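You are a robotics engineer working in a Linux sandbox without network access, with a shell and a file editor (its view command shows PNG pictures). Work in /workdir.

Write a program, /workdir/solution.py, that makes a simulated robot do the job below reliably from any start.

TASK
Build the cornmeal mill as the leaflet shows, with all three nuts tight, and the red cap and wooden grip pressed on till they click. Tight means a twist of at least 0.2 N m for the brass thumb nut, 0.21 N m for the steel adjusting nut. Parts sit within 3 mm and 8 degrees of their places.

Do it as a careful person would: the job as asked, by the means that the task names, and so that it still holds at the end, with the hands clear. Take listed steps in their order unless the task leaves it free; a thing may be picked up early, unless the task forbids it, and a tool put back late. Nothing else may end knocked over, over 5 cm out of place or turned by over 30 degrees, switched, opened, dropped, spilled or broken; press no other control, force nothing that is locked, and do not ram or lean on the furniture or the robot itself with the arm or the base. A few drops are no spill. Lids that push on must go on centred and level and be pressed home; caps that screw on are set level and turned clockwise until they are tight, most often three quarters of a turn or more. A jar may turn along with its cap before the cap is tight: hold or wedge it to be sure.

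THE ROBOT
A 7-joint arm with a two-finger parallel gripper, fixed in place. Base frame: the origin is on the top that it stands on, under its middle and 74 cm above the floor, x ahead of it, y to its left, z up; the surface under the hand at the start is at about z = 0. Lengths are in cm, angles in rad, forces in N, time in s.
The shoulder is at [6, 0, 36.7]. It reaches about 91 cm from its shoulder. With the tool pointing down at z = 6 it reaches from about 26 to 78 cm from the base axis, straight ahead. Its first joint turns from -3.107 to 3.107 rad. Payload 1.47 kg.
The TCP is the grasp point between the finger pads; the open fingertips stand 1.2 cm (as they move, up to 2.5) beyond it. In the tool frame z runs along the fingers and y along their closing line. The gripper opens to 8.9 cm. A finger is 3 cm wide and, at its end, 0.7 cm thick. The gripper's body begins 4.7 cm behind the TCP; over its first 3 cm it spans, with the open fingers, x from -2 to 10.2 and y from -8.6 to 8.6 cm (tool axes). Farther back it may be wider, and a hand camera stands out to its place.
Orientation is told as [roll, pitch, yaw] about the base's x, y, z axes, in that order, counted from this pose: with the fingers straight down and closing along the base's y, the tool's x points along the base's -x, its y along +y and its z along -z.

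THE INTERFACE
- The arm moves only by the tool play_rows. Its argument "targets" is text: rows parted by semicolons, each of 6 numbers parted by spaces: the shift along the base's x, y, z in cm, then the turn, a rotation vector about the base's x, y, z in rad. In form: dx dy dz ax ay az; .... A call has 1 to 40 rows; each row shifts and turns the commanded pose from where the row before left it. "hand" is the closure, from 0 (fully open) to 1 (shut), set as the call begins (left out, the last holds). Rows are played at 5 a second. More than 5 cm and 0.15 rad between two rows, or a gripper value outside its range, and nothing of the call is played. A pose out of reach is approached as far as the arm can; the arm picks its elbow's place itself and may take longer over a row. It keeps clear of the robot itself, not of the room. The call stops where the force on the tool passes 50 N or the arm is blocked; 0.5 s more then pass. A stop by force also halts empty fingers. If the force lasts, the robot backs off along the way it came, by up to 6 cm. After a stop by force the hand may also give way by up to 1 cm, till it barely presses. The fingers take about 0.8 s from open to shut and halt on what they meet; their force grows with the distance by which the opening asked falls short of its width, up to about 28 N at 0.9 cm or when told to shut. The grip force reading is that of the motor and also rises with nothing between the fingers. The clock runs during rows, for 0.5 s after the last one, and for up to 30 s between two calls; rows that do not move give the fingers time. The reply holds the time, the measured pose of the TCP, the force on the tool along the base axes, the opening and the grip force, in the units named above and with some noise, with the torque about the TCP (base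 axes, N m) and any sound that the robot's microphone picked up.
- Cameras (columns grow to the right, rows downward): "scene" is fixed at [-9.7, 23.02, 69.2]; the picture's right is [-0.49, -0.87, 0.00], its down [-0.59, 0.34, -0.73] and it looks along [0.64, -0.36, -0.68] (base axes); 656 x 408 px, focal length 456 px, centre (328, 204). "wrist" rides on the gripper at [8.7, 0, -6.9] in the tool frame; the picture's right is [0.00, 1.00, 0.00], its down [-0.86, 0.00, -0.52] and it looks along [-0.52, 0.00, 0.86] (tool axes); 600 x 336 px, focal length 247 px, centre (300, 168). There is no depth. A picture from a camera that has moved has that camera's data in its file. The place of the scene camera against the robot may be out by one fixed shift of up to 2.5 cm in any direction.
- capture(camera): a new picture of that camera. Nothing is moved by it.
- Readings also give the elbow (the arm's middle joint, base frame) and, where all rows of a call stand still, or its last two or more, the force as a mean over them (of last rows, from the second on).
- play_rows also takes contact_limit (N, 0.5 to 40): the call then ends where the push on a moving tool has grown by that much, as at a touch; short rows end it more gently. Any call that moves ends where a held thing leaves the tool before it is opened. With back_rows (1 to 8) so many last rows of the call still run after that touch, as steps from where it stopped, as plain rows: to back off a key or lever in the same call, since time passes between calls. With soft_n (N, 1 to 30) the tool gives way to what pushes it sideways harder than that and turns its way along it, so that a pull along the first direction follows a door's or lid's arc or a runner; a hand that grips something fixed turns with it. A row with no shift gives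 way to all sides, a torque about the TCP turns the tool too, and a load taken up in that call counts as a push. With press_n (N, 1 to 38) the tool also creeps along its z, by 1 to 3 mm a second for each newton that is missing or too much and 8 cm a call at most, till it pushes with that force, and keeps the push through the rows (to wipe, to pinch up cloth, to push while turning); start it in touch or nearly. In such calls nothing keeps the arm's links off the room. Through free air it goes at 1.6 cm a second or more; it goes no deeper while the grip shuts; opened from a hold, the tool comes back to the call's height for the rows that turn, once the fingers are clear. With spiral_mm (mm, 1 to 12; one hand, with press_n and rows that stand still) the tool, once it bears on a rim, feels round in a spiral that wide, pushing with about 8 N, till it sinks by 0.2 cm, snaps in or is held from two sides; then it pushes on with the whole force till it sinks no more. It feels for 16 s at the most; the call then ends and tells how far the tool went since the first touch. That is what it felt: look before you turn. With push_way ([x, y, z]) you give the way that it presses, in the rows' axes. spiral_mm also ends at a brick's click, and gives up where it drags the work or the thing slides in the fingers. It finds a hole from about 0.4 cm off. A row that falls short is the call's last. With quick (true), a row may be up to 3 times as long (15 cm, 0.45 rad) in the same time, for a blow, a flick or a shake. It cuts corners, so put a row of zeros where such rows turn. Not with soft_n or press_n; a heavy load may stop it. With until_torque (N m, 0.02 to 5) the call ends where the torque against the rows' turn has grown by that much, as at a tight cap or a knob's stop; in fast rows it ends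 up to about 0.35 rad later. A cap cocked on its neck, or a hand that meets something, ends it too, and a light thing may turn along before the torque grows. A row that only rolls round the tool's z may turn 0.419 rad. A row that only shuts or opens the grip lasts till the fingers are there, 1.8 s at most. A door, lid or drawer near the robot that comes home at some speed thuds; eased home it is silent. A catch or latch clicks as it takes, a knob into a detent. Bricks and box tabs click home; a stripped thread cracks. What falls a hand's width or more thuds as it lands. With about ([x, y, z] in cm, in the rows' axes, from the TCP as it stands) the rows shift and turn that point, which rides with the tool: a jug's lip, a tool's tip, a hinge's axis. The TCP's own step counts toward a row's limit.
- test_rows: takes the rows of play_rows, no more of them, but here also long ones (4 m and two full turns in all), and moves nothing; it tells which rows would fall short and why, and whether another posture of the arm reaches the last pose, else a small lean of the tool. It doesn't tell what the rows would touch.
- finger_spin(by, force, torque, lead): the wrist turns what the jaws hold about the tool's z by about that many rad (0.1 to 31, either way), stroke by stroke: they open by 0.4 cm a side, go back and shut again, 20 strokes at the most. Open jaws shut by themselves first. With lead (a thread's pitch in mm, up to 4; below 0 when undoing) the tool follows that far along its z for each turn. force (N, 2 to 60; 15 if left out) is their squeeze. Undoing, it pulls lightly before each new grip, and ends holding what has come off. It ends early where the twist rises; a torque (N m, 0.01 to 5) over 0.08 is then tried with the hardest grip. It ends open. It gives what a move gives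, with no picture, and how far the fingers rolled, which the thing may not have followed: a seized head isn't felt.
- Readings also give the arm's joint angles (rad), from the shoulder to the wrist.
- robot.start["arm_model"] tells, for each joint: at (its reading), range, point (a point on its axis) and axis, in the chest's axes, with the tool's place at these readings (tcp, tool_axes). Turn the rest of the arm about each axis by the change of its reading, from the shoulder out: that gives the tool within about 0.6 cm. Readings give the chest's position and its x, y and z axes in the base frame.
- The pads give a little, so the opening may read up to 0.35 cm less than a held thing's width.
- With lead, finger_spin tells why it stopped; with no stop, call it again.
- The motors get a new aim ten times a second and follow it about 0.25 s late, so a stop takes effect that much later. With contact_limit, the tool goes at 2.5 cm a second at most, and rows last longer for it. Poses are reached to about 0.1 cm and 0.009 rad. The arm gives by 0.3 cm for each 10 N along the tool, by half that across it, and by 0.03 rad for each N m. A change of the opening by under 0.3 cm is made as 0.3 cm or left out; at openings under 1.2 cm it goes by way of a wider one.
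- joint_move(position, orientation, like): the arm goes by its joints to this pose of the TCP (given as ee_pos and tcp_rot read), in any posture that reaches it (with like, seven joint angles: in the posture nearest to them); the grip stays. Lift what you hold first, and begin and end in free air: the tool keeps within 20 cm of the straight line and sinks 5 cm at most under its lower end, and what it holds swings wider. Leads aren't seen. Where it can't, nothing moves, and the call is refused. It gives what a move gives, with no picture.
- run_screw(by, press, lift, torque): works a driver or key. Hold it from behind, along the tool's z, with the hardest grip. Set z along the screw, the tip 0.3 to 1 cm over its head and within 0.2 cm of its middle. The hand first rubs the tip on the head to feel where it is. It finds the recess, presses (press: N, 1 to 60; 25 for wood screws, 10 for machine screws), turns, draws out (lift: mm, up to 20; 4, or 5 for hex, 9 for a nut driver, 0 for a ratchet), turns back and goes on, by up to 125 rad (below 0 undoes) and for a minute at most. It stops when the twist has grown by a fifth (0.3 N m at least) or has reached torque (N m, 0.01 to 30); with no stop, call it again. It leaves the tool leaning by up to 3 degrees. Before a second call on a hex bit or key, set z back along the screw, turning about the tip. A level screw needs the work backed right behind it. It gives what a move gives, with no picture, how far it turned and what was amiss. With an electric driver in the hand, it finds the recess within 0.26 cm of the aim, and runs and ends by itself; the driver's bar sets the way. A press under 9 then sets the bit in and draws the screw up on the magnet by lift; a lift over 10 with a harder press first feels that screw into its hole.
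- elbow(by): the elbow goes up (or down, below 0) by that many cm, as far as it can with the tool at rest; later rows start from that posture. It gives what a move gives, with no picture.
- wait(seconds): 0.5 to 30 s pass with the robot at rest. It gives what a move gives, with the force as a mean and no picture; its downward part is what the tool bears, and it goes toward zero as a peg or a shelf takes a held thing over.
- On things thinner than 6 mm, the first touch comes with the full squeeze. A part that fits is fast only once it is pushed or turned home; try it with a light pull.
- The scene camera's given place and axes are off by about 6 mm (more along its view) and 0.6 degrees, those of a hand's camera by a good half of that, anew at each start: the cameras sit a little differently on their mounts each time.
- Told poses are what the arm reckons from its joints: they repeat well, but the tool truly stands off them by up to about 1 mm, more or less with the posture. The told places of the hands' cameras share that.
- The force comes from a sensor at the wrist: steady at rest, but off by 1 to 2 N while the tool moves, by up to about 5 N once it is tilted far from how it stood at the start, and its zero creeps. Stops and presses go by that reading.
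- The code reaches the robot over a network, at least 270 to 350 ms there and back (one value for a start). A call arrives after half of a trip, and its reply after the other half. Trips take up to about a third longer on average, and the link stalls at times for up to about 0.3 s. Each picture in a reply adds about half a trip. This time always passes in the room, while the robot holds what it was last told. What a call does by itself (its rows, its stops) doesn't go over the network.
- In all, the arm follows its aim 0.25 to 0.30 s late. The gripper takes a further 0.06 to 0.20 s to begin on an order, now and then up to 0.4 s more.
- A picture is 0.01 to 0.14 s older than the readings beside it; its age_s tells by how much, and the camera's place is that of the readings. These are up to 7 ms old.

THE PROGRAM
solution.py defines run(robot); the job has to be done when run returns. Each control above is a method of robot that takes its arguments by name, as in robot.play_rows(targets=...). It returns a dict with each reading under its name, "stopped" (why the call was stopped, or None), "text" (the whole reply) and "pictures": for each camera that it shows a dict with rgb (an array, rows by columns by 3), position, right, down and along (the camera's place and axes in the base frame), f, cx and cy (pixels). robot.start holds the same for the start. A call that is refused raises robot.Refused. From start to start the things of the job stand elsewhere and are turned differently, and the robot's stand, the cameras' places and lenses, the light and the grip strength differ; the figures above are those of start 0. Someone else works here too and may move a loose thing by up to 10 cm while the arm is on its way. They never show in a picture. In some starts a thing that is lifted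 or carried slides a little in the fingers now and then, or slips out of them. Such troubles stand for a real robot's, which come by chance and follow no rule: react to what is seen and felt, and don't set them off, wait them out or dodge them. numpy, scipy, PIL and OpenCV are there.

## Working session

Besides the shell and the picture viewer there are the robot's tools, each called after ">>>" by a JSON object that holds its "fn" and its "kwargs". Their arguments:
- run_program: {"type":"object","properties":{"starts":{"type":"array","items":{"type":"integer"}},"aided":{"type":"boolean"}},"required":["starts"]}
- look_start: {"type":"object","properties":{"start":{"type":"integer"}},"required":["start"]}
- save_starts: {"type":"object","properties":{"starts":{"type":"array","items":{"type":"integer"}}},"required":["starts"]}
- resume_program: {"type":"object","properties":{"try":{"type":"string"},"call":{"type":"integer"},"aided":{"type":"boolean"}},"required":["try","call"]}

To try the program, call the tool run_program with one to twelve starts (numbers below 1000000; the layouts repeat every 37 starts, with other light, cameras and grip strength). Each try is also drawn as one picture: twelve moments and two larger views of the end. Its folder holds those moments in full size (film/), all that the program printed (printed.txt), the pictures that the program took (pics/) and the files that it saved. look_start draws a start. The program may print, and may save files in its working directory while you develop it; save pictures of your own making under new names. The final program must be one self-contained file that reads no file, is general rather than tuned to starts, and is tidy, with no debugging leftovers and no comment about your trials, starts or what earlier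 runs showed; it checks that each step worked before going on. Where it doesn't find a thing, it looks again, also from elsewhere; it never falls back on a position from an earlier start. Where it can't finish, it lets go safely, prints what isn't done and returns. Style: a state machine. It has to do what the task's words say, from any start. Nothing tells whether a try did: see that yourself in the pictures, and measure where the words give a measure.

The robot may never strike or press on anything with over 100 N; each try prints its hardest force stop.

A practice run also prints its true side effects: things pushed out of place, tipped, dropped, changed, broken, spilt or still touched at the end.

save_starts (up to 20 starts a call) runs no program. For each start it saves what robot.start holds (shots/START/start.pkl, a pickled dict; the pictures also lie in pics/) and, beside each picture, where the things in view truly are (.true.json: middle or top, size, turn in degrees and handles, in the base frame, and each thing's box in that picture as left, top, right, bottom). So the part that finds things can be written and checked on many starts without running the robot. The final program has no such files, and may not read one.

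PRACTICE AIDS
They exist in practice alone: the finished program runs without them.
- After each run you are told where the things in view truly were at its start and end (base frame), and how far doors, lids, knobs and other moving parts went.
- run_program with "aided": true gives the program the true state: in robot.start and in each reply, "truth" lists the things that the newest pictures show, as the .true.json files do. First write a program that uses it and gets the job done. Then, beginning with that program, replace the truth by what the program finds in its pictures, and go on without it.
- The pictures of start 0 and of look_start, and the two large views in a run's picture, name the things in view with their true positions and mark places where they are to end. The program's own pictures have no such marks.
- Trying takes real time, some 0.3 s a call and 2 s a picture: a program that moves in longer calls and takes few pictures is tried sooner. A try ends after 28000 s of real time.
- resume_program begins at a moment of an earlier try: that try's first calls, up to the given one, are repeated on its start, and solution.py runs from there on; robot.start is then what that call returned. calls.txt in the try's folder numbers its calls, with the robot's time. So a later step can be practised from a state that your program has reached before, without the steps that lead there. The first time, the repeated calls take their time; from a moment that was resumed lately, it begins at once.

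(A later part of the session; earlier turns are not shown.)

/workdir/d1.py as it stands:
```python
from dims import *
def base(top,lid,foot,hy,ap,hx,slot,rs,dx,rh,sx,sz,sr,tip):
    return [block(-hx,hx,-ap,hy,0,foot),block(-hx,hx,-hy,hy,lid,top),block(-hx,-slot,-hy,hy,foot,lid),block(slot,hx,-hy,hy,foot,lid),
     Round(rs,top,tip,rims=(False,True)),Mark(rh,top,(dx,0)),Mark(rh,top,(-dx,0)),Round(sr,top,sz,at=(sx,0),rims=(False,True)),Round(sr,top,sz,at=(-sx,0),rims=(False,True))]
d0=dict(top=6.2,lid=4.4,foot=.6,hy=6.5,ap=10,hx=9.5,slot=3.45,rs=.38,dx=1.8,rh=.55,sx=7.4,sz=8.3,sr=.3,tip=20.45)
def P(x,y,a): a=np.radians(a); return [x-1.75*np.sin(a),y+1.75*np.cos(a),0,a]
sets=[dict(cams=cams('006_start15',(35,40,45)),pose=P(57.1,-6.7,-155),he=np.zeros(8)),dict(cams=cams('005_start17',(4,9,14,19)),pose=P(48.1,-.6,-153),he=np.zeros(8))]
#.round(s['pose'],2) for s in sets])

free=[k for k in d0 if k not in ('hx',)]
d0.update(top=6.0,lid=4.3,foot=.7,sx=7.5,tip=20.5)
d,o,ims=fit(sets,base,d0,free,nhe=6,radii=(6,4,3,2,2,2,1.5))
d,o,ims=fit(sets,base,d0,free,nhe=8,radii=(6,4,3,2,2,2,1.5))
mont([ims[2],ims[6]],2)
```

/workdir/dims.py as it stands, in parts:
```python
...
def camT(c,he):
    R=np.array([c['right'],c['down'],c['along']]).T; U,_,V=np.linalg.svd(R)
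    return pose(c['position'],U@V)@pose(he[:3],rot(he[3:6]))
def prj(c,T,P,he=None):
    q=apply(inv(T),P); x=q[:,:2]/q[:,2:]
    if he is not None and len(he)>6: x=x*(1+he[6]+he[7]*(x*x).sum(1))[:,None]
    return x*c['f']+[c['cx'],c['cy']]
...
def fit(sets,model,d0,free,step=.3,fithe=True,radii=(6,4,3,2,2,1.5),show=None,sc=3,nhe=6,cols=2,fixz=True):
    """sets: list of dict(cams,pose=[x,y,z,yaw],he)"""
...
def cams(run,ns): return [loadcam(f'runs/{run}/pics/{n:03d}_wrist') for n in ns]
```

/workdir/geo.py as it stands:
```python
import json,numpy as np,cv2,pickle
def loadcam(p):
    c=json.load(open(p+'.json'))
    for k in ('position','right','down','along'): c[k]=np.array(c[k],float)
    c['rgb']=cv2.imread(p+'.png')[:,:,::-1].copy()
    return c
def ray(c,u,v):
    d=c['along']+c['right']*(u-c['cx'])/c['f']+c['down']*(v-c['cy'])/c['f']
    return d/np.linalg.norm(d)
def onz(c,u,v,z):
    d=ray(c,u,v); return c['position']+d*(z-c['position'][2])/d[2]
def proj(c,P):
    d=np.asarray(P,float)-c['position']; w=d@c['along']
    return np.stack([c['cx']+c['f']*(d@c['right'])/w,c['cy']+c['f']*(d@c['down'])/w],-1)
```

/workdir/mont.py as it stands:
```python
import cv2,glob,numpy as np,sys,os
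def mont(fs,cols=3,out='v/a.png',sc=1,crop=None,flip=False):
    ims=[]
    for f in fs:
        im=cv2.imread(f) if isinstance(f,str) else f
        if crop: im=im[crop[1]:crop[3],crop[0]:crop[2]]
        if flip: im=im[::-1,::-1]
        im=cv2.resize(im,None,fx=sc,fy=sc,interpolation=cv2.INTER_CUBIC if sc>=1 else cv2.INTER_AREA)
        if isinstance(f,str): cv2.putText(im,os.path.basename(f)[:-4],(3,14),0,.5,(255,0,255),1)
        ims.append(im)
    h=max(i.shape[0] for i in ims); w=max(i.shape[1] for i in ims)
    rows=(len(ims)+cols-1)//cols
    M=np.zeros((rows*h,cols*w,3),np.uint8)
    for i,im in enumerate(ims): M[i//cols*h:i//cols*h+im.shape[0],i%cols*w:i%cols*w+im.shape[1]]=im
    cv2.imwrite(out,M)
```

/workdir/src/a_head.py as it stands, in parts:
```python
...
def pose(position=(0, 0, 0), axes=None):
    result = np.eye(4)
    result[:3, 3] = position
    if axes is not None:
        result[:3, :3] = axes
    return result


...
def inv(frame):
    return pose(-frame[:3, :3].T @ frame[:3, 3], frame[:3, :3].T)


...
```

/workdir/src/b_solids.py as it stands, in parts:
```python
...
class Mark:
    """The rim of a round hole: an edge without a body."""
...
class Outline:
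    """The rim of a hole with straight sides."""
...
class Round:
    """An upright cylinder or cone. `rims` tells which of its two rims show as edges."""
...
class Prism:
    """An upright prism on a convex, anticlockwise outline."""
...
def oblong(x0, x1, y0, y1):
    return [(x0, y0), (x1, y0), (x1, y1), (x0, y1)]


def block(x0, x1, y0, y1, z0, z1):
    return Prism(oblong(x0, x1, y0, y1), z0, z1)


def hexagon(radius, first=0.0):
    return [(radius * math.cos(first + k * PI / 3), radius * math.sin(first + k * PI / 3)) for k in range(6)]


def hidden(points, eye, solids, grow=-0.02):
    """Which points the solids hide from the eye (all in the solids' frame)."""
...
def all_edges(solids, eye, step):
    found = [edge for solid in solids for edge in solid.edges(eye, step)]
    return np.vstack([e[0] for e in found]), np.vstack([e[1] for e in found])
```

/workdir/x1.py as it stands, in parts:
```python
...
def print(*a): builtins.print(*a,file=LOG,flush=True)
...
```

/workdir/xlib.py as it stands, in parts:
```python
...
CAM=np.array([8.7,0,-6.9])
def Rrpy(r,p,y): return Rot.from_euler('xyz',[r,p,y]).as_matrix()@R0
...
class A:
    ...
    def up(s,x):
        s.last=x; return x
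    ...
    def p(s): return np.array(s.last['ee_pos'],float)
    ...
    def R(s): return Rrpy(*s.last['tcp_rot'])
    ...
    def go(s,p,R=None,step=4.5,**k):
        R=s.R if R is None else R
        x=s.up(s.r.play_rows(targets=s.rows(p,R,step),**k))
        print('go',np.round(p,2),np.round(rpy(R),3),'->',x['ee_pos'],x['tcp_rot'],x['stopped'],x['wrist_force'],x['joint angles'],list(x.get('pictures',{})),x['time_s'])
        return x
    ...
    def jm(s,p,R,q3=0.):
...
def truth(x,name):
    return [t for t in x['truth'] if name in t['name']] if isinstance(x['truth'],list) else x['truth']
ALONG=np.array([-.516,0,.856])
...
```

View /workdir/v/a.png

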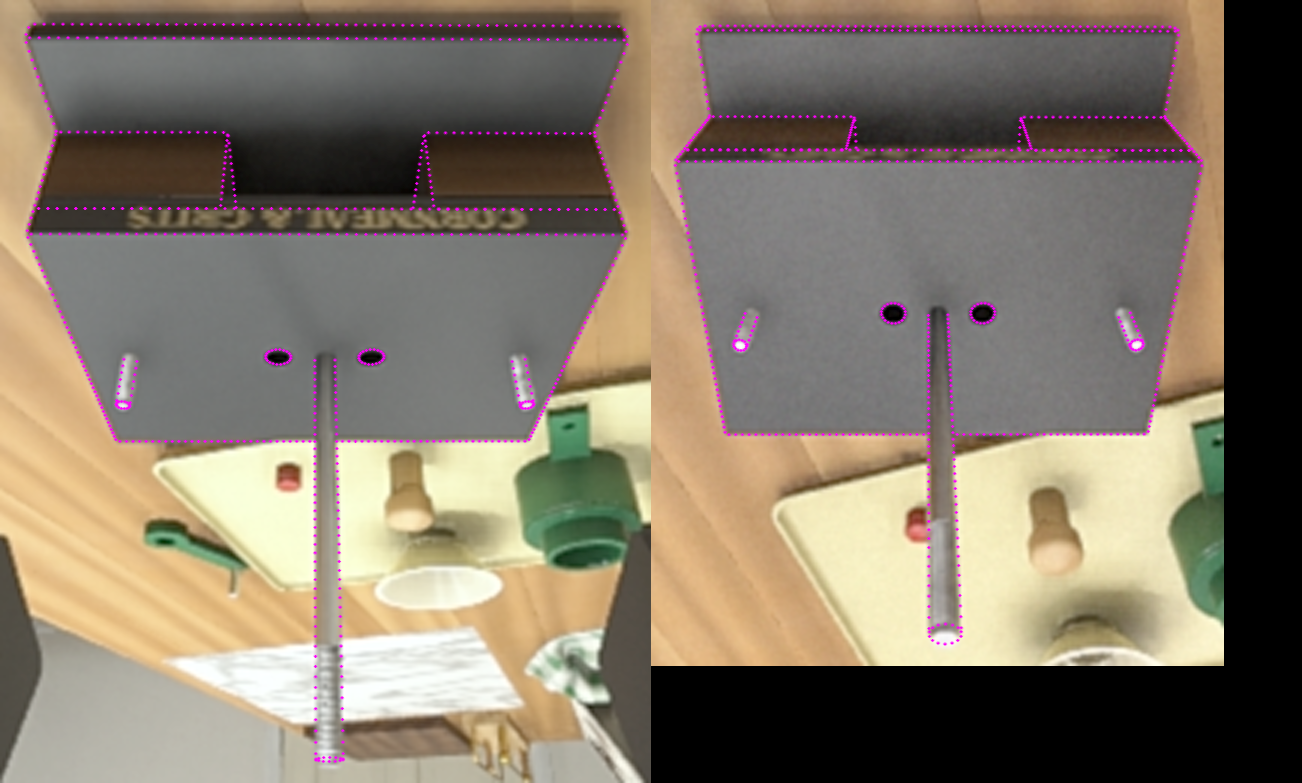

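```bash
cd /workdir && python3 -c "
from mont import *
from geo import *
exec(open('xlib.py').read())
S=[0,1,2,4,5,6,7,8,9,11,12,13,14,15,16,17,18,19]
for s in S:
    d=pickle.load(open(f'shots/{s}/start.pkl','rb')); c=d['pictures']['wrist']; R=Rrpy(*d['tcp_rot'])
    im=c['rgb'].astype(float).max(2); m=(im<60); m[:195]=0
    import scipy.ndimage as nd
    m=nd.binary_opening(m,np.ones((5,5))); l,n=nd.label(m)
    a=np.argwhere(l==l[330,130]); b=np.argwhere(l==l[330,470])
    if s<6: print(s,(R.T@(c['position']-d['ee_pos'])).round(2),(R.T@c['along']).round(4),d['opening'])
    print(s,a[:,0].min(),a[:,1].max(),b[:,0].min(),b[:,1].min(),end=' | ')
o=[]
for f in ('shots/17/pics/000_wrist.png','runs/006_start15/pics/009_wrist.png'):
    im=cv2.imread(f); im=(255*(im/255.)**.45).astype(np.uint8); o.append(im[170:,40:300] if 'shots' in f else im[170:,140:400])
mont(o,1,sc=4)
"
```

```text
0 [ 8.68 -0.   -6.95] [-0.5163  0.0011  0.8564] 8.88
0 0 599 208 398 | 1 [ 8.65  0.   -6.96] [-0.516  -0.0014  0.8566] 8.88
1 219 202 219 390 | 2 [ 8.73  0.03 -6.93] [-0.518  -0.0014  0.8554] 8.89
2 210 212 211 391 | 4 [ 8.64 -0.03 -6.95] [-5.157e-01 -1.000e-04  8.568e-01] 8.89
4 212 210 210 392 | 5 [ 8.62  0.01 -6.93] [-5.17e-01  3.00e-04  8.56e-01] 8.88
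5 218 197 217 395 | 6 214 215 214 395 | 7 224 202 222 395 | 8 211 210 207 393 | 9 213 185 212 407 | 11 224 190 225 381 | 12 218 206 219 385 | 13 208 205 208 381 | 14 219 217 218 392 | 15 0 599 208 392 | 16 217 198 204 383 | 17 212 203 212 399 | 18 210 215 211 397 | 19 219 197 218 400 | 
```

View /workdir/v/a.png

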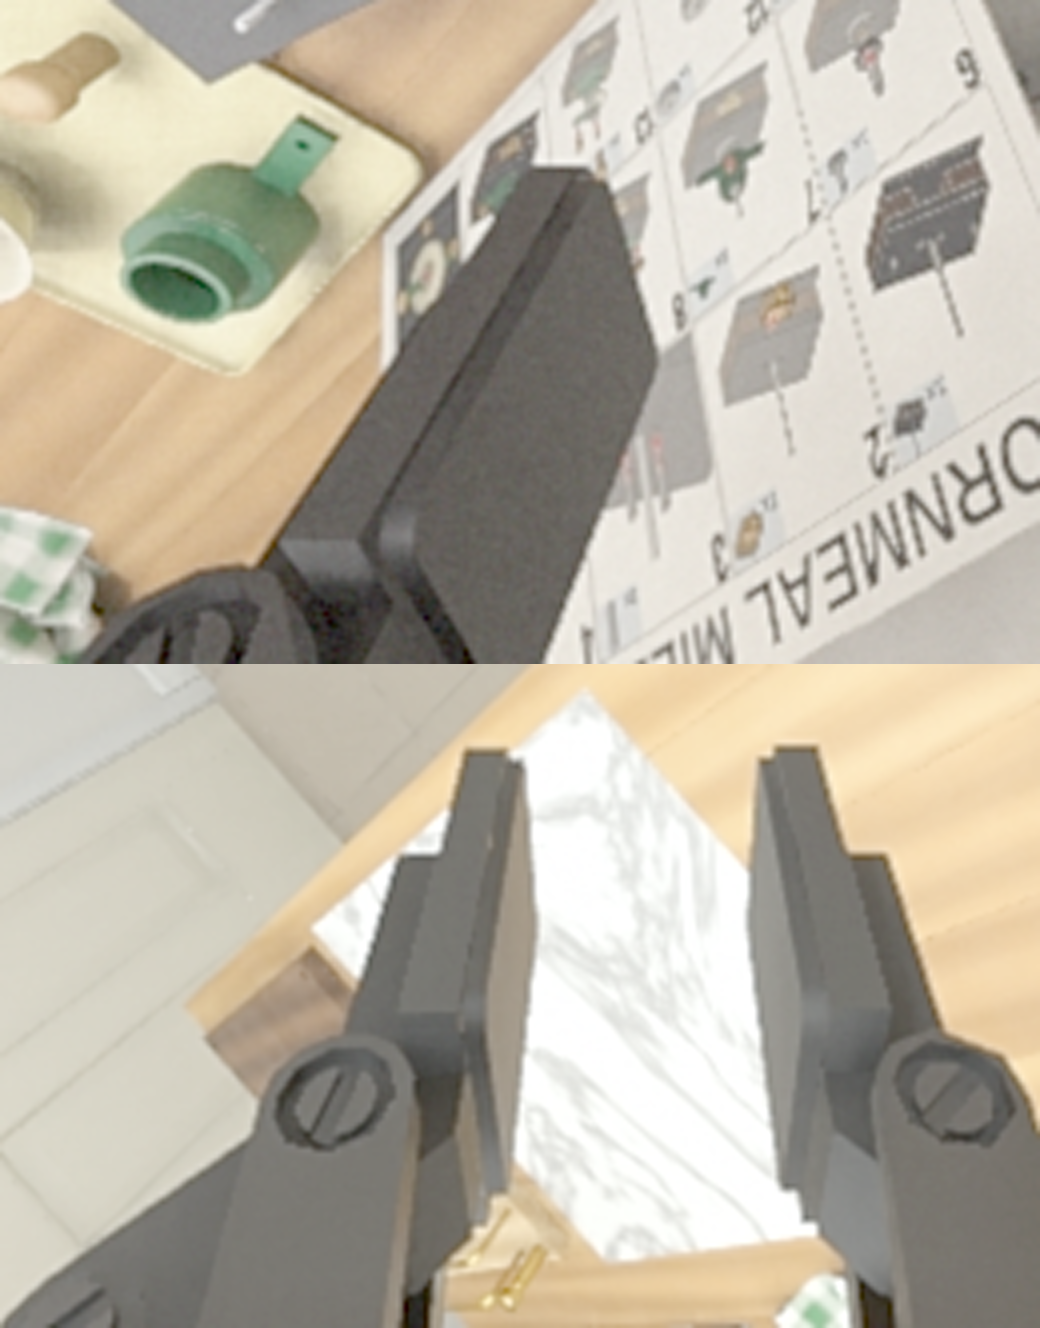

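```bash
cd /workdir && cat > x1.py <<'E'
import builtins
LOG=open('log.txt','w')
def print(*a): builtins.print(*a,file=LOG,flush=True)
def run(robot):
    a=A(robot)
    b=truth(robot.start,'mill base')[0]; ya=np.radians(b['yaw'])
    B=np.array([b['centre'][0]-1.75*np.sin(ya),b['centre'][1]+1.75*np.cos(ya),6])
    a.go([a.p[0],a.p[1],33])
    meta=[]
    def shot(hand=None):
        x=a.up(robot.play_rows(targets='0 0 0 0 0 0;'*5+'0 0 0 0 0 0',**({} if hand is None else {'hand':hand})))
        c=robot.capture(camera='wrist')
        meta.append(dict(p=x['ee_pos'],r=x['tcp_rot'],o=x['opening']))
    for yaw,tilt,roll,dist,off in ((45,0,0,31,0),(45,-.5,0,27,0),(45,-.5,0,27,9),(90,.3,0,33,-10),(135,0,.4,31,0),(135,0,-.4,31,0),(180,0,0,42,14),(225,0,0,31,0),(280,-.5,0,28,-8),(280,.2,0,33,0)):
        R=Rrpy(roll,tilt,np.radians(yaw)); p=B+[0,0,2]-R@ALONG*dist-R@CAM+R[:,1]*off; p[2]=max(p[2],25.5)
        if a.jm(p,R) is not None: shot()
    a.jm([55,-35,25],Rrpy(0,0,np.radians(90)))
    for h in (.15,.3,.5,.7,.85,1,0): shot(h)
    json.dump(meta,open('meta.json','w'))
E
cat xlib.py kin.py x1.py > solution.py
```

```text
(no output)
```

>>> {"fn": "run_program", "kwargs": {"starts": [17,15], "aided": true}}

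```text
start 17: the program ran to its end; ended at 78 s after 46 calls; force stops 0; side effects: none; picture: runs/007_start17/film.png
truly, at the start (base frame, cm): cornmeal mill base middle [48.1, -0.6, 10.3], turned -153.0 degrees; meal scoop box middle [30.0, 7.6, 1.8], turned -45.0 degrees; steel dowel middle [32.9, 31.5, 2.2], turned -45.0 degrees; steel dowel middle [36.4, 27.9, 2.2], turned -45.0 degrees; lower grinding burr middle [27.6, 25.5, 1.3], turned -45.0 degrees; bronze bearing middle [32.9, 20.2, 0.9], turned -45.0 degrees; upper grinding burr middle [41.9, 19.0, 4.7], turned -45.0 degrees; green burr housing middle [73.2, -11.0, 3.3], turned -45.0 degrees; cream hopper middle [71.2, -23.8, 2.5], turned -45.0 degrees; green crank middle [59.7, -42.9, 1.8], turned -23.0 degrees; black spacer middle [17.0, 15.6, 0.9], turned -45.0 degrees; brass thumb nut middle [21.9, 20.5, 1.3], turned -45.0 degrees; brass thumb nut middle [26.9, 15.6, 1.3], turned -45.0 degrees; steel adjusting nut middle [21.9, 10.6, 1.1], turned -45.0 degrees; red spindle cap middle [56.2, -18.7, 1.3], turned -45.0 degrees; wooden crank grip middle [62.2, -14.1, 2.8], turned -45.0 degrees
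truly, at the end (base frame, cm): cornmeal mill base middle [48.1, -0.6, 10.3], turned -153.0 degrees; meal scoop box middle [30.0, 7.6, 1.8], turned -45.0 degrees; lower grinding burr middle [27.6, 25.5, 1.3], turned -45.0 degrees; bronze bearing middle [32.9, 20.2, 0.9], turned -45.0 degrees; upper grinding burr middle [41.9, 19.0, 4.7], turned -45.0 degrees; green burr housing middle [73.2, -11.0, 3.3], turned -45.0 degrees; cream hopper middle [71.2, -23.8, 2.5], turned -45.0 degrees; green crank middle [59.7, -42.9, 1.8], turned -23.0 degrees; black spacer middle [17.0, 15.6, 0.9], turned -45.0 degrees; brass thumb nut middle [26.9, 15.6, 1.3], turned -45.0 degrees; steel adjusting nut middle [21.9, 10.6, 1.1], turned -45.0 degrees; red spindle cap middle [56.2, -18.7, 1.3], turned -45.0 degrees; wooden crank grip middle [62.2, -14.1, 2.8], turned -45.0 degrees; pale yellow enamel tray middle [67.2, -19.1, 0.6], turned -45.0 degrees

start 15: the program ran to its end; ended at 69 s after 44 calls; force stops 0; side effects: none; picture: runs/007_start15/film.png
truly, at the start (base frame, cm): cornmeal mill base middle [57.1, -6.7, 10.3], turned -155.0 degrees; meal scoop box middle [37.3, -0.3, 1.8], turned -44.0 degrees; steel dowel middle [39.8, 23.6, 2.2], turned -44.0 degrees; lower grinding burr middle [34.6, 17.5, 1.3], turned -44.0 degrees; bronze bearing middle [40.0, 12.3, 0.9], turned -44.0 degrees; upper grinding burr middle [49.0, 11.2, 4.7], turned -44.0 degrees; green burr housing middle [81.5, -20.2, 3.3], turned -48.0 degrees; cream hopper middle [78.9, -32.9, 2.5], turned -48.0 degrees; green crank middle [62.8, -42.0, 1.8], turned -25.0 degrees; black spacer middle [24.2, 7.4, 0.9], turned -44.0 degrees; brass thumb nut middle [29.0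, 12.4, 1.3], turned -44.0 degrees; brass thumb nut middle [34.1, 7.6, 1.3], turned -44.0 degrees; steel adjusting nut middle [29.2, 2.5, 1.1], turned -44.0 degrees; red spindle cap middle [64.2, -27.1, 1.3], turned -48.0 degrees; wooden crank grip middle [70.4, -22.8, 2.8], turned -48.0 degrees; pale yellow enamel tray middle [75.1, -28.0, 0.6], turned -48.0 degrees
truly, at the end (base frame, cm): cornmeal mill base middle [57.1, -6.7, 10.3], turned -155.0 degrees; meal scoop box middle [37.3, -0.3, 1.8], turned -44.0 degrees; steel dowel middle [39.8, 23.6, 2.2], turned -44.0 degrees; steel dowel middle [43.4, 20.1, 2.2], turned -44.0 degrees; lower grinding burr middle [34.6, 17.5, 1.3], turned -44.0 degrees; bronze bearing middle [40.0, 12.3, 0.9], turned -44.0 degrees; upper grinding burr middle [49.0, 11.2, 4.7], turned -44.0 degrees; green burr housing middle [81.5, -20.2, 3.3], turned -48.0 degrees; cream hopper middle [78.9, -32.9, 2.5], turned -48.0 degrees; green crank middle [62.8, -42.0, 1.8], turned -25.0 degrees; black spacer middle [24.2, 7.4, 0.9], turned -44.0 degrees; brass thumb nut middle [29.0, 12.4, 1.3], turned -44.0 degrees; brass thumb nut middle [34.1, 7.6, 1.3], turned -44.0 degrees; steel adjusting nut middle [29.2, 2.5, 1.1], turned -44.0 degrees; red spindle cap middle [64.2, -27.1, 1.3], turned -48.0 degrees; wooden crank grip middle [70.4, -22.8, 2.8], turned -48.0 degrees
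```

```bash
cd /workdir && cat > d2.py <<'E'
exec(open('d1.py').read().split('d0=dict')[0])
import json,pickle
def P(x,y,a): a=np.radians(a); return [x-1.75*np.sin(a),y+1.75*np.cos(a),0,a]
def rc(run): return [loadcam(f[:-4]) for f in sorted(glob.glob(f'runs/{run}/pics/*wrist.png'))[1:]]
c15,c17=rc('007_start15'),rc('007_start17'); print(len(c15),len(c17))
d0=dict(top=5.9,lid=4.1,foot=.8,hy=6.5,ap=10,hx=9.5,slot=3.47,rs=.39,dx=1.8,rh=.5,sx=7.5,sz=8.1,sr=.25,tip=20.2)
sets=[dict(cams=c15[:-7]+cams('006_start15',(35,40,45)),pose=P(57.1,-6.7,-155),he=np.zeros(8)),dict(cams=c17[:-7]+cams('005_start17',(4,9,14,19)),pose=P(48.1,-.6,-153),he=np.array([0,0,.6,0,0,0,0,0]))]
if __name__=='__main__':
  d,o,ims=fit(sets,base,d0,list(d0),nhe=8,radii=(6,4,3,2,2,2,1.5))
  d,o,ims=fit(sets,base,d0,list(d0),nhe=6,radii=(6,4,3,2,2,2,1.5))
  pickle.dump([x[1] for x in o],open('he.pkl','wb'))
E
python3 d2.py
```

```text
16 17
base top=6.135(0.003) lid=4.465(0.005) foot=0.472(0.005) hy=6.478(0.001) ap=10.138(0.003) hx=9.477(0.002) slot=3.483(0.008) rs=0.387(0.001) dx=1.800(0.003) rh=0.480(0.002) sx=7.504(0.003) sz=8.361(0.005) sr=0.241(0.002) tip=20.349(0.006) med 0.189
  pose [57.854 -8.386  0.   ] -155.47 he [-0.0003  0.2471  0.0718  0.0022  0.0015  0.0055  0.002   0.0021]
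  pose [48.872 -2.158  0.   ] -153.09 he [-1.434e-01  1.820e-01  7.237e-01 -3.000e-03  4.900e-03 -1.400e-03
 -3.000e-04  5.000e-04]
base top=6.134(0.003) lid=4.463(0.004) foot=0.469(0.005) hy=6.478(0.001) ap=10.140(0.003) hx=9.478(0.002) slot=3.484(0.008) rs=0.387(0.001) dx=1.800(0.003) rh=0.481(0.002) sx=7.503(0.003) sz=8.359(0.005) sr=0.241(0.002) tip=20.341(0.005) med 0.19
  pose [57.854 -8.387  0.   ] -155.47 he [0.0019 0.2337 0.1413 0.0019 0.0015 0.0056 0.     0.    ]
  pose [48.872 -2.158  0.   ] -153.09 he [-0.1416  0.1795  0.7185 -0.0031  0.0049 -0.0014  0.      0.    ]
```

```bash
cd /workdir && cat > d3.py <<'E'
from d2 import *
np.set_printoptions(suppress=True,precision=4)
R0=np.diag([-1.,1,-1]); Ms=[]
he=pickle.load(open('he.pkl','rb'))
metas=[json.load(open(f'runs/007_start{s}/meta.json')) for s in (15,17)]
for cs,meta in zip((c15,c17),metas):
    for c,m in zip(cs,meta):
        T=pose(m['p'],Rotation.from_euler('xyz',m['r']).as_matrix()@R0); M=inv(T)@camT(c,np.zeros(6)); Ms.append(M)
Ms=np.array(Ms); print(Ms.mean(0),Ms.std(0)); print([m['o'] for m in metas[0][-7:]])
a=math.atan2(-Ms[:,0,2].mean(),Ms[:,2,2].mean()); print(a)
MOUNT=pose([Ms[:,0,3].mean(),0,Ms[:,2,3].mean()],np.array([[0,1,0],[-math.cos(a),0,-math.sin(a)],[-math.sin(a),0,math.cos(a)]]).T)
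import dims
dims.fingermask=lambda c: np.zeros((336,600),np.uint8)
ims=[]
for k in range(-7,0):
    o=metas[0][k]['o']
    def fingers(g,tip,w,t,pw,ptip,pt):
        return [b for s in (1,-1) for b in (block(-w,w,*sorted((s*(g+pt),s*(g+t))),tip-3.6,tip),block(-pw,pw,*sorted((s*g,s*(g+pt))),tip-3.6,ptip))]
    S=[]
    for cs,h in zip((c15,c17),he):
        c=dict(cs[k]); c.update(position=MOUNT[:3,3],right=MOUNT[:3,0],down=MOUNT[:3,1],along=MOUNT[:3,2]); S.append(dict(cams=[c],pose=[0,0,0,0],he=h))
    tip=np.interp(o,[0,2.7,4.4,6.2,7.5,8.9],[2.45,2.5,2.35,2.05,1.7,1.2])
    d=dict(g=o/2+.01,tip=tip,w=1.5,t=.7,pw=1.5,ptip=tip-.05,pt=.2)
    if k in(-6,-4,-1):
        for s in S:
            c=s['cams'][0]; T=camT(c,s['he']); M=fingers(**d); P_,_=all_edges(M,T[:3,3],.15); uv=prj(c,T,P_[~hidden(P_,T[:3,3],M)])
            sc=4; x0,y0=(int(uv[:,0].min()/2+uv[uv[:,0]<300,0].max()/2)-60),175
            im=cv2.resize(c['rgb'][y0:,x0:x0+120,::-1],None,fx=sc,fy=sc,interpolation=cv2.INTER_CUBIC); im=(255*(im/255.)**.5).astype(np.uint8)
            for p in (uv-[x0,y0])*sc-.5: cv2.circle(im,tuple((p*16).astype(int)),14,(255,0,255),-1,cv2.LINE_AA,4)
            ims.append(im)
mont([ims[i] for i in (0,2,4,1,3,5)],3)
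E
python3 d3.py
```

```text
16 17
[[-0.0005 -0.856  -0.517   8.6625]
 [ 1.     -0.0003 -0.0005  0.0086]
 [ 0.0003 -0.517   0.856  -6.9566]
 [ 0.      0.      0.      1.    ]] [[0.0009 0.0004 0.0007 0.0301]
 [0.     0.0009 0.001  0.0322]
 [0.0009 0.0007 0.0004 0.0161]
 [0.     0.     0.     0.    ]]
[7.62, 6.19, 4.39, 2.69, 1.29, 0.0, 8.87]
0.5432870979173273
```

View /workdir/v/a.png

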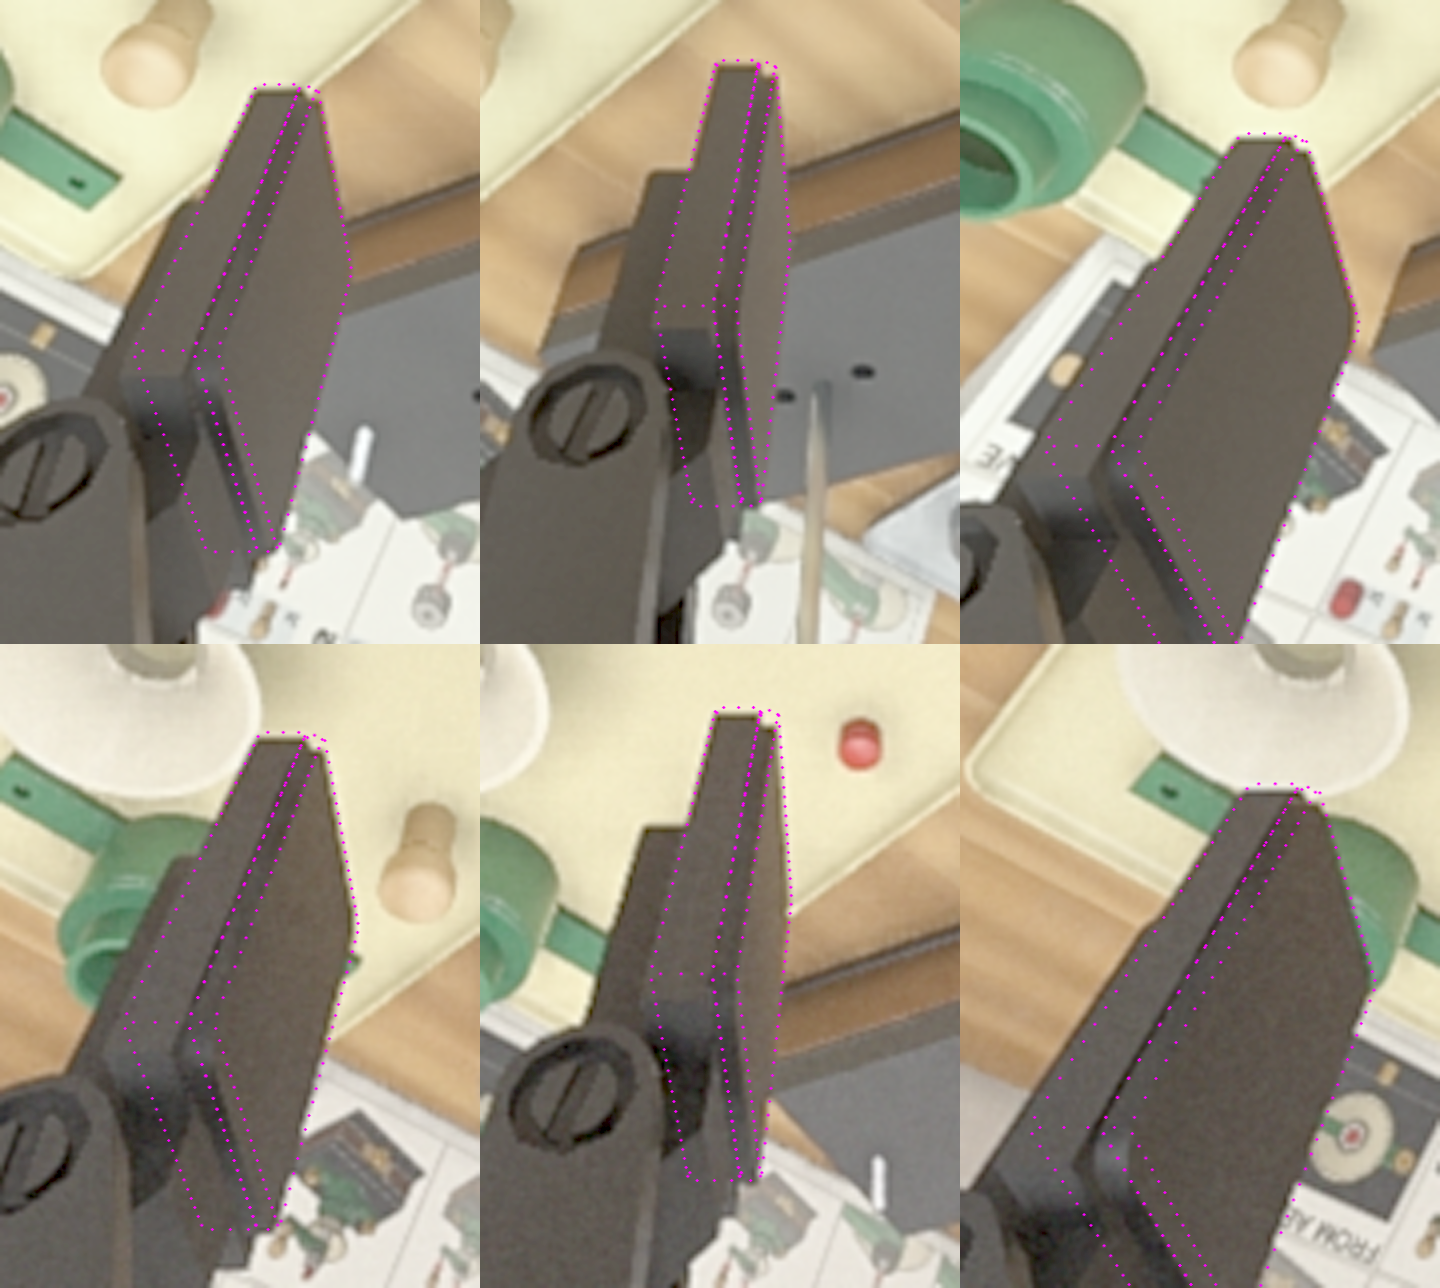

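```bash
cd /workdir && cat > d4.py <<'E'
from dims import *
import pickle
he=pickle.load(open('he.pkl','rb'))[1]
def go(model,d0,ns,p,free=None,sc=4,show=(0,1),step=.2):
    d,o,ims=fit([dict(cams=cams('005_start17',ns),pose=[p[0],p[1],p[2],np.radians(p[3])],he=he)],model,d0,free or list(d0),fithe=False,step=step,radii=(5,4,3,2,2,2,1.5),sc=sc)
    return [ims[i] for i in show]
def box(hx,y0,y1,h,w,kw,ky,k0,k1): return [block(-hx,hx,y0,y1,0,h),Outline(oblong(-hx+w,hx-w,y0+w,y1-w),h),block(-kw,kw,ky,y0,k0,k1)]
def lower(r,h,rc,rd,dx): return [Round(r,0,h),Mark(rc,h),Mark(rd,h,(dx,0)),Mark(rd,h,(-dx,0))]
def ring(r,h,rc): return [Round(r,0,h),Mark(rc,h)]
def upper(r,h,rs,hs,hex_,top,rc,a): return [Round(r,0,h),Round(rs,h,hs),Prism(hexagon(hex_,a),hs,top),Mark(rc,top)]
def housing(r,h,rn,top,ri,ex,ey,ez,hx,hr): return [Round(r,0,h),Round(rn,h,top),Mark(ri,top),block(-ex,ex,-ey,ey,0,ez),Mark(hr,ez,(hx,0)),Mark(hr,ez,(-hx,0))]
def hopper(rt,h,ri,rb,hb): return [Round(rb,hb,h,top=rt,rims=(False,True)),Mark(ri,h)]
def crank(r,h,hex_,a,x1,w,h2,px,pr,top): return [Round(r,0,h),Outline(hexagon(hex_,a),h),block(1,x1,-w,w,0,h2),Round(pr,h2,top,at=(px,0),rims=(False,True))]
def holder(hx,hy,h,dx,r,top): return [block(-hx,hx,-hy,hy,0,h),Round(r,h,top,at=(dx,0),rims=(False,True)),Round(r,h,top,at=(-dx,0),rims=(False,True))]
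def grip(r,h,r2,h2,h3): return [Round(r,0,h,rims=(True,False)),Round(r2,h2,h3,rims=(False,True))]
def cap(r,h): return [Round(r,0,h)]
I=[]
I+=go(box,dict(hx=3.3,y0=-3.2,y1=5.4,h=2.8,w=.35,kw=.7,ky=-5.4,k0=.6,k1=2.4),(23,28,58,63),(30,7.6,.4,-45),sc=2,show=(2,3))
I+=go(lower,dict(r=2.85,h=1.8,rc=.45,rd=.55,dx=1.8),(33,37,42,47,53),(27.6,25.5,.4,-45),sc=2.5,show=(3,))
I+=go(ring,dict(r=1.1,h=.9,rc=.45),(28,37,42,47),(32.9,20.2,.4,0),show=(3,),sc=6)
I+=go(ring,dict(r=1.3,h=1.8,rc=.3),(33,47,53,58,63),(26.9,15.6,.4,0),show=(2,),sc=6)
I+=go(ring,dict(r=1.6,h=1.4,rc=.4),(37,42,53,58),(21.9,10.6,.4,0),show=(1,),sc=5)
I+=go(ring,dict(r=1.5,h=.9,rc=.45),(37,42,53,63),(17,15.6,.4,0),show=(0,),sc=5)
I+=go(upper,dict(r=2.9,h=1.5,rs=1.05,hs=7.4,hex_=.95,top=8.62,rc=.45,a=0),(14,23,28,33,37),(41.9,19,.4,-45),sc=2.7,show=(1,2))
I+=go(housing,dict(r=3.75,h=4.4,rn=2.7,top=5.8,ri=2.1,ex=8.8,ey=1.1,ez=.5,hx=7.5,hr=.35),(68,73,78,83),(73.2,-11,.4,-45),sc=1.6,show=(0,1))
I+=go(hopper,dict(rt=4.7,h=4.2,ri=4.4,rb=2,hb=1.),(4,19,68,78,83),(71.2,-23.8,.4,0),sc=2,show=(3,))
I+=go(crank,dict(r=1.8,h=1,hex_=1.,a=0,x1=8.4,w=.75,h2=.8,px=7.5,pr=.4,top=3.6),(88,93),(59.7-3.3*.92,-42.9+3.3*.39,0,-23),sc=1.9)
I+=go(holder,dict(hx=4.3,hy=1.8,h=1,dx=2.5,r=.5,top=3.3),(23,33,37,42),(34.65,29.7,.4,-45),sc=2.2,show=(1,))
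I+=go(grip,dict(r=1.1,h=2.8,r2=1.5,h2=3.3,h3=4.2),(73,78,83),(62.2,-14.1,.4,0),sc=3.5,show=(1,2))
I+=go(cap,dict(r=.9,h=1.6),(73,78,83),(56.2,-18.7,.4,0),sc=6,show=(1,2))
mont([i[:370,:370] for i in I],5)
E
python3 d4.py
```

```text
box hx=3.239(0.002) y0=-3.005(0.400) y1=5.266(0.400) h=2.708(0.003) w=0.292(0.002) kw=0.700(0.004) ky=-5.324(0.400) k0=0.540(0.030) k1=2.430(0.008) med 0.327
  pose [30.067  7.727  0.4  ] -44.91 he 
lower r=2.873(0.002) h=1.765(0.002) rc=0.440(0.002) rd=0.532(0.001) dx=1.801(0.002) med 0.247
  pose [27.548 25.524  0.4  ] -44.85 he 
ring r=1.052(0.002) h=0.880(0.007) rc=0.418(0.003) med 0.339
  pose [32.846 20.244  0.4  ] -0.16 he 
ring r=1.208(0.002) h=1.755(0.004) rc=0.297(0.003) med 0.251
  pose [26.867 15.621  0.4  ] 1.19 he 
ring r=1.515(0.003) h=1.353(0.004) rc=0.395(0.004) med 0.274
  pose [21.936 10.682  0.4  ] 0.32 he 
ring r=1.448(0.003) h=0.843(0.005) rc=0.428(0.003) med 0.26
  pose [16.968 15.606  0.4  ] 0.91 he 
upper r=2.878(0.002) h=1.567(0.005) rs=1.140(0.002) hs=7.341(0.009) hex_=1.007(0.005) top=8.612(0.005) rc=0.424(0.004) a=0.022(0.566) med 0.274
  pose [41.862 19.022  0.4  ] -42.52 he 
housing r=3.673(0.002) h=4.120(0.006) rn=2.592(0.003) top=5.775(0.003) ri=2.192(0.003) ex=8.783(0.004) ey=1.190(0.002) ez=0.625(0.004) hx=7.514(0.006) hr=0.353(0.004) med 0.2
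  pose [ 73.171 -10.921   0.4  ] -44.94 he 
hopper rt=4.711(0.002) h=4.202(0.004) ri=4.276(0.003) rb=2.142(0.489) hb=0.881(0.633) med 0.266
  pose [ 71.206 -23.792   0.4  ] -0.32 he 
crank r=1.695(0.002) h=1.166(0.005) hex_=0.946(0.004) a=-0.523(0.011) x1=8.491(0.008) w=0.750(0.002) h2=1.190(0.005) px=7.501(0.006) pr=0.395(0.004) top=3.461(0.011) med 0.134
  pose [ 56.437 -41.46    0.   ] -22.88 he 
holder hx=4.496(0.003) hy=1.997(0.002) h=1.120(0.005) dx=2.512(0.005) r=0.492(0.003) top=3.125(0.008) med 0.211
  pose [34.617 29.763  0.4  ] -44.85 he 
grip r=1.082(0.003) h=2.800(0.800) r2=1.472(0.003) h2=3.300(0.800) h3=4.201(0.007) med 0.234
  pose [ 62.208 -14.118   0.4  ] 1.2 he 
cap r=0.870(0.003) h=1.270(0.008) med 0.155
  pose [ 56.205 -18.742   0.4  ] 0.27 he 
```

View /workdir/v/a.png

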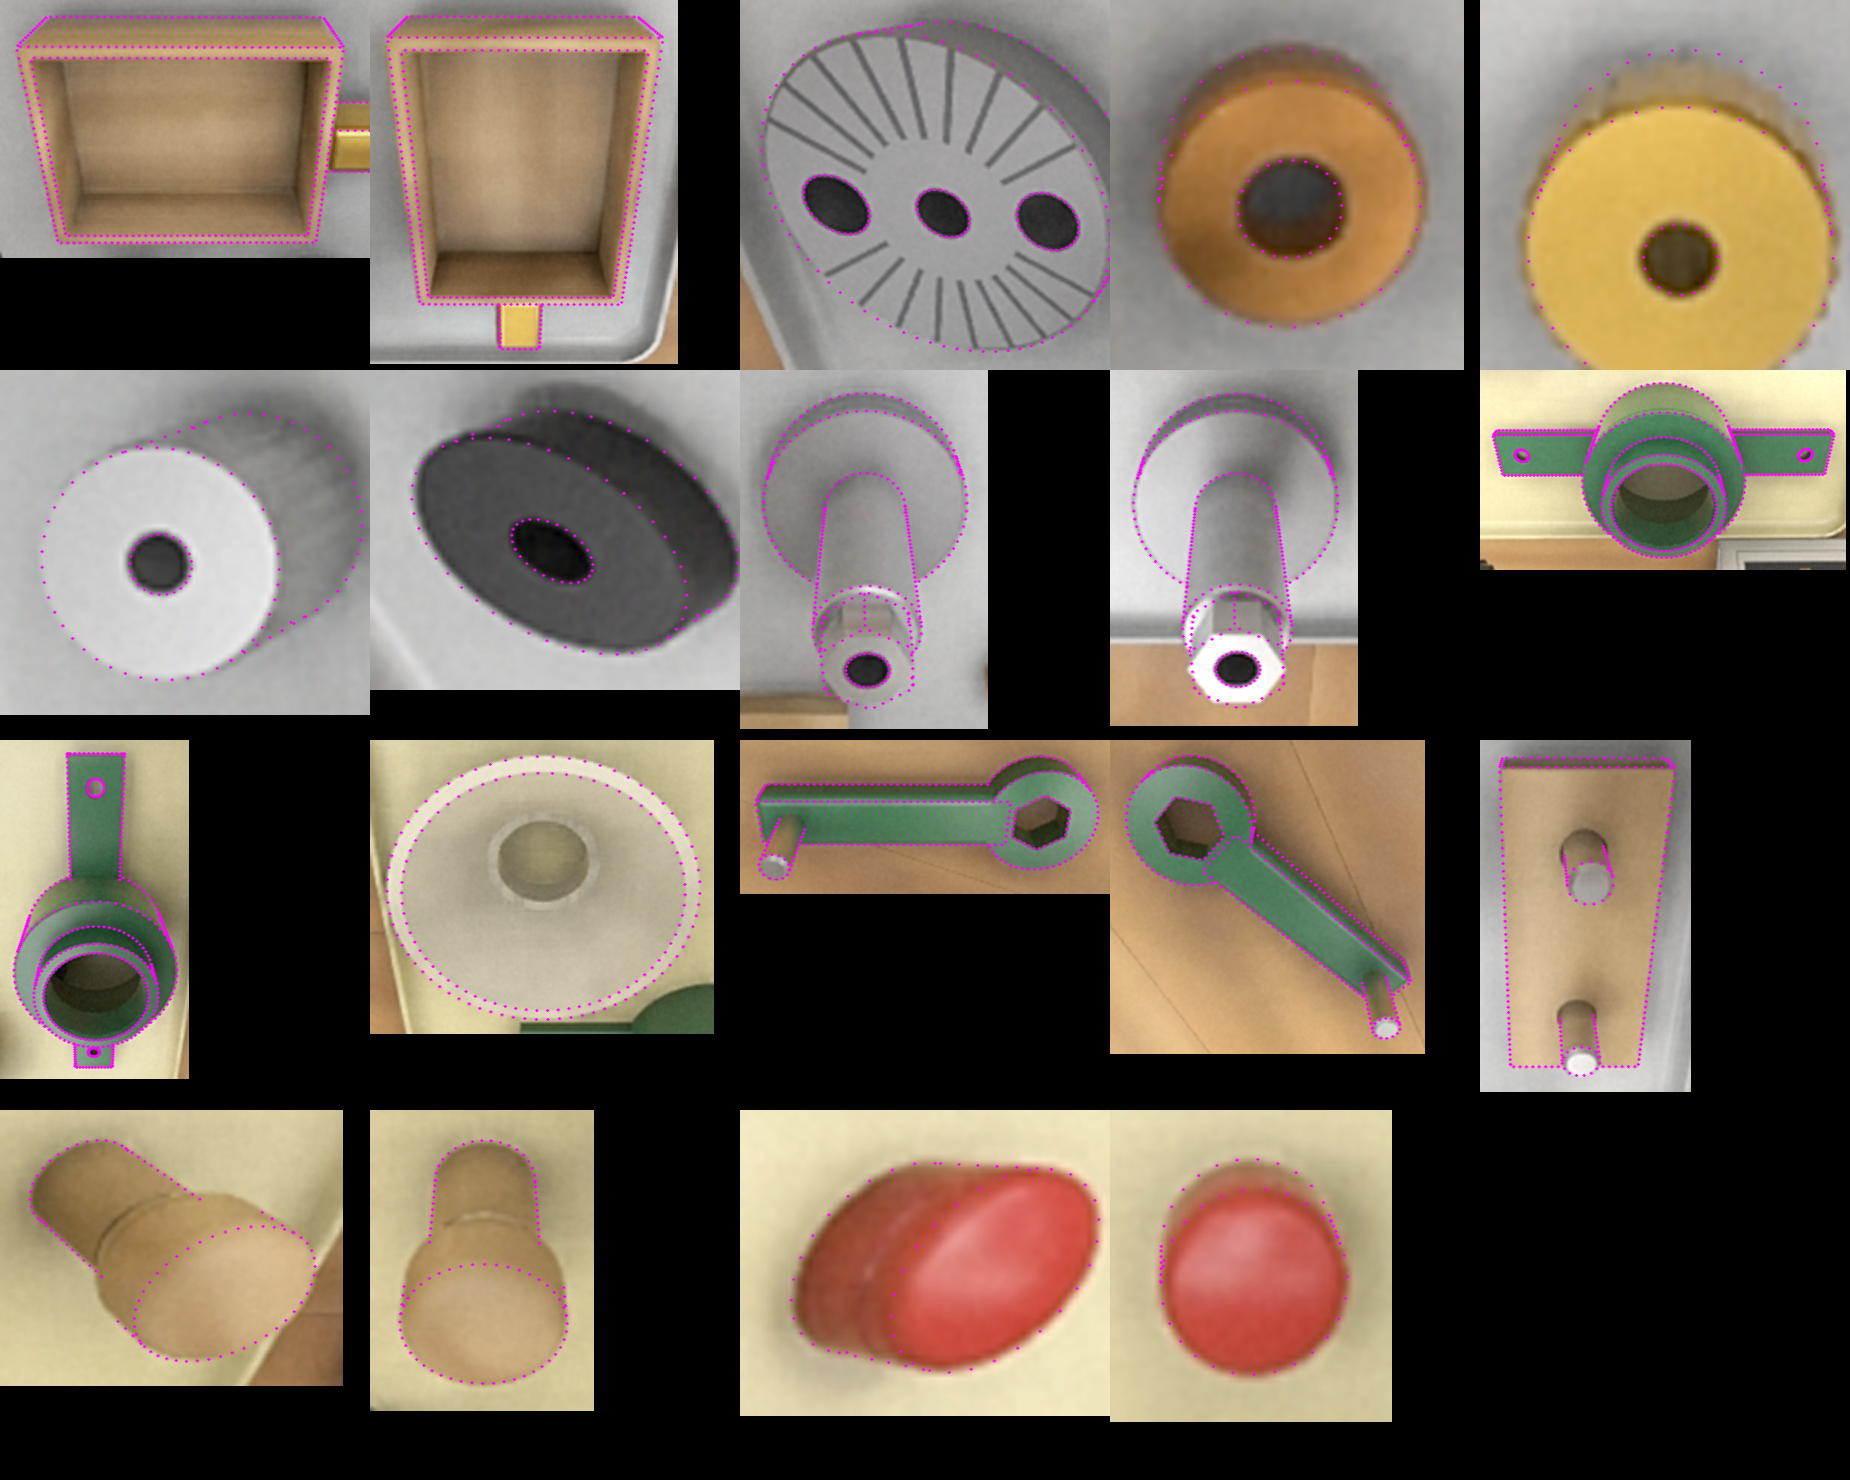

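```bash
cd /workdir
cat > x1.py <<'E'
import builtins
LOG=open('log.txt','w')
def print(*a): builtins.print(*a,file=LOG,flush=True)
def run(robot):
    a=A(robot)
    a.go([a.p[0],a.p[1],33])
    meta=[]
    for p,R in (([76,-20,24],Rrpy(0,.6,np.pi-.28)),([55,-25,15],Rrpy(0,0,np.pi-.5))):
        a.jm(p,R); robot.capture(camera='scene'); meta.append(a.last['joint angles'])
    json.dump(meta,open('meta.json','w'))
    x=a.up(robot.finger_spin(by=6.3,force=10)); print(x['text'])
    x=a.up(robot.play_rows(targets='0 0 0 0 0 0',hand=0)); print(x['text'])
    # stand
    a.jm([32,-12,24],Rrpy(0,0,np.pi-.3)); robot.capture(camera='wrist')
    a.jm([30,12,24],Rrpy(0,0,np.pi)); robot.capture(camera='wrist')
    a.jm([22,36,24],Rrpy(0,0,np.pi+.9)); robot.capture(camera='wrist')
    a.jm([32,-4,8],Rrpy(0,0,np.pi))
    for x_ in (27,25,24,23,22,20):
        print(x_,robot.test_rows(targets=f'{x_-32} 0 -5 0 0 0')['text'])
    for x_,t in ((20,.3),(17,.4),(17,.55),(15,.7)):
        print(x_,t,robot.test_rows(targets=f'0 0 0 0 {t} 0;{x_-32} 0 -5 0 0 0')['text'])
    for i in range(3): a.up(robot.play_rows(targets='0 0 0 0 0 0;0 0 0 0 0 0')); print(a.last['ee_pos'],a.last['tcp_rot'])
    for i in range(4): a.up(robot.play_rows(targets='0.03 0 0 0 0 0.002')); print(a.last['ee_pos'],a.last['tcp_rot'])
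    a.go([32,-8,6],Rrpy(0,0,np.pi)); a.go([32,-8,6],Rrpy(0,0,np.pi)); a.go([32,-8,6],Rrpy(0,0,np.pi))
    a.up(robot.play_rows(targets='0 0 0 0 0 0;'*5+'0 0 0 0 0 0',hand=.75))
    a.go([32,-8,2],step=.3,contact_limit=3); print(a.last['text'])
    for i in range(2): a.up(robot.play_rows(targets='0 0 0 0 0 0;0 0 0 0 0 0')); print(a.last['ee_pos'],a.last['wrist_force'])
    for i in range(3): a.up(robot.play_rows(targets='0 0 -0.1 0 0 0;0 0 0 0 0 0;0 0 0 0 0 0')); print(a.last['ee_pos'],a.last['wrist_force'])
    for i in range(2): a.up(robot.play_rows(targets='0 0 0 0 0 0;0 0 0 0 0 0')); print(a.last['ee_pos'],a.last['wrist_force'])
    a.go([32,-8,20])
E
cat xlib.py kin.py x1.py > solution.py
```

```text
(no output)
```

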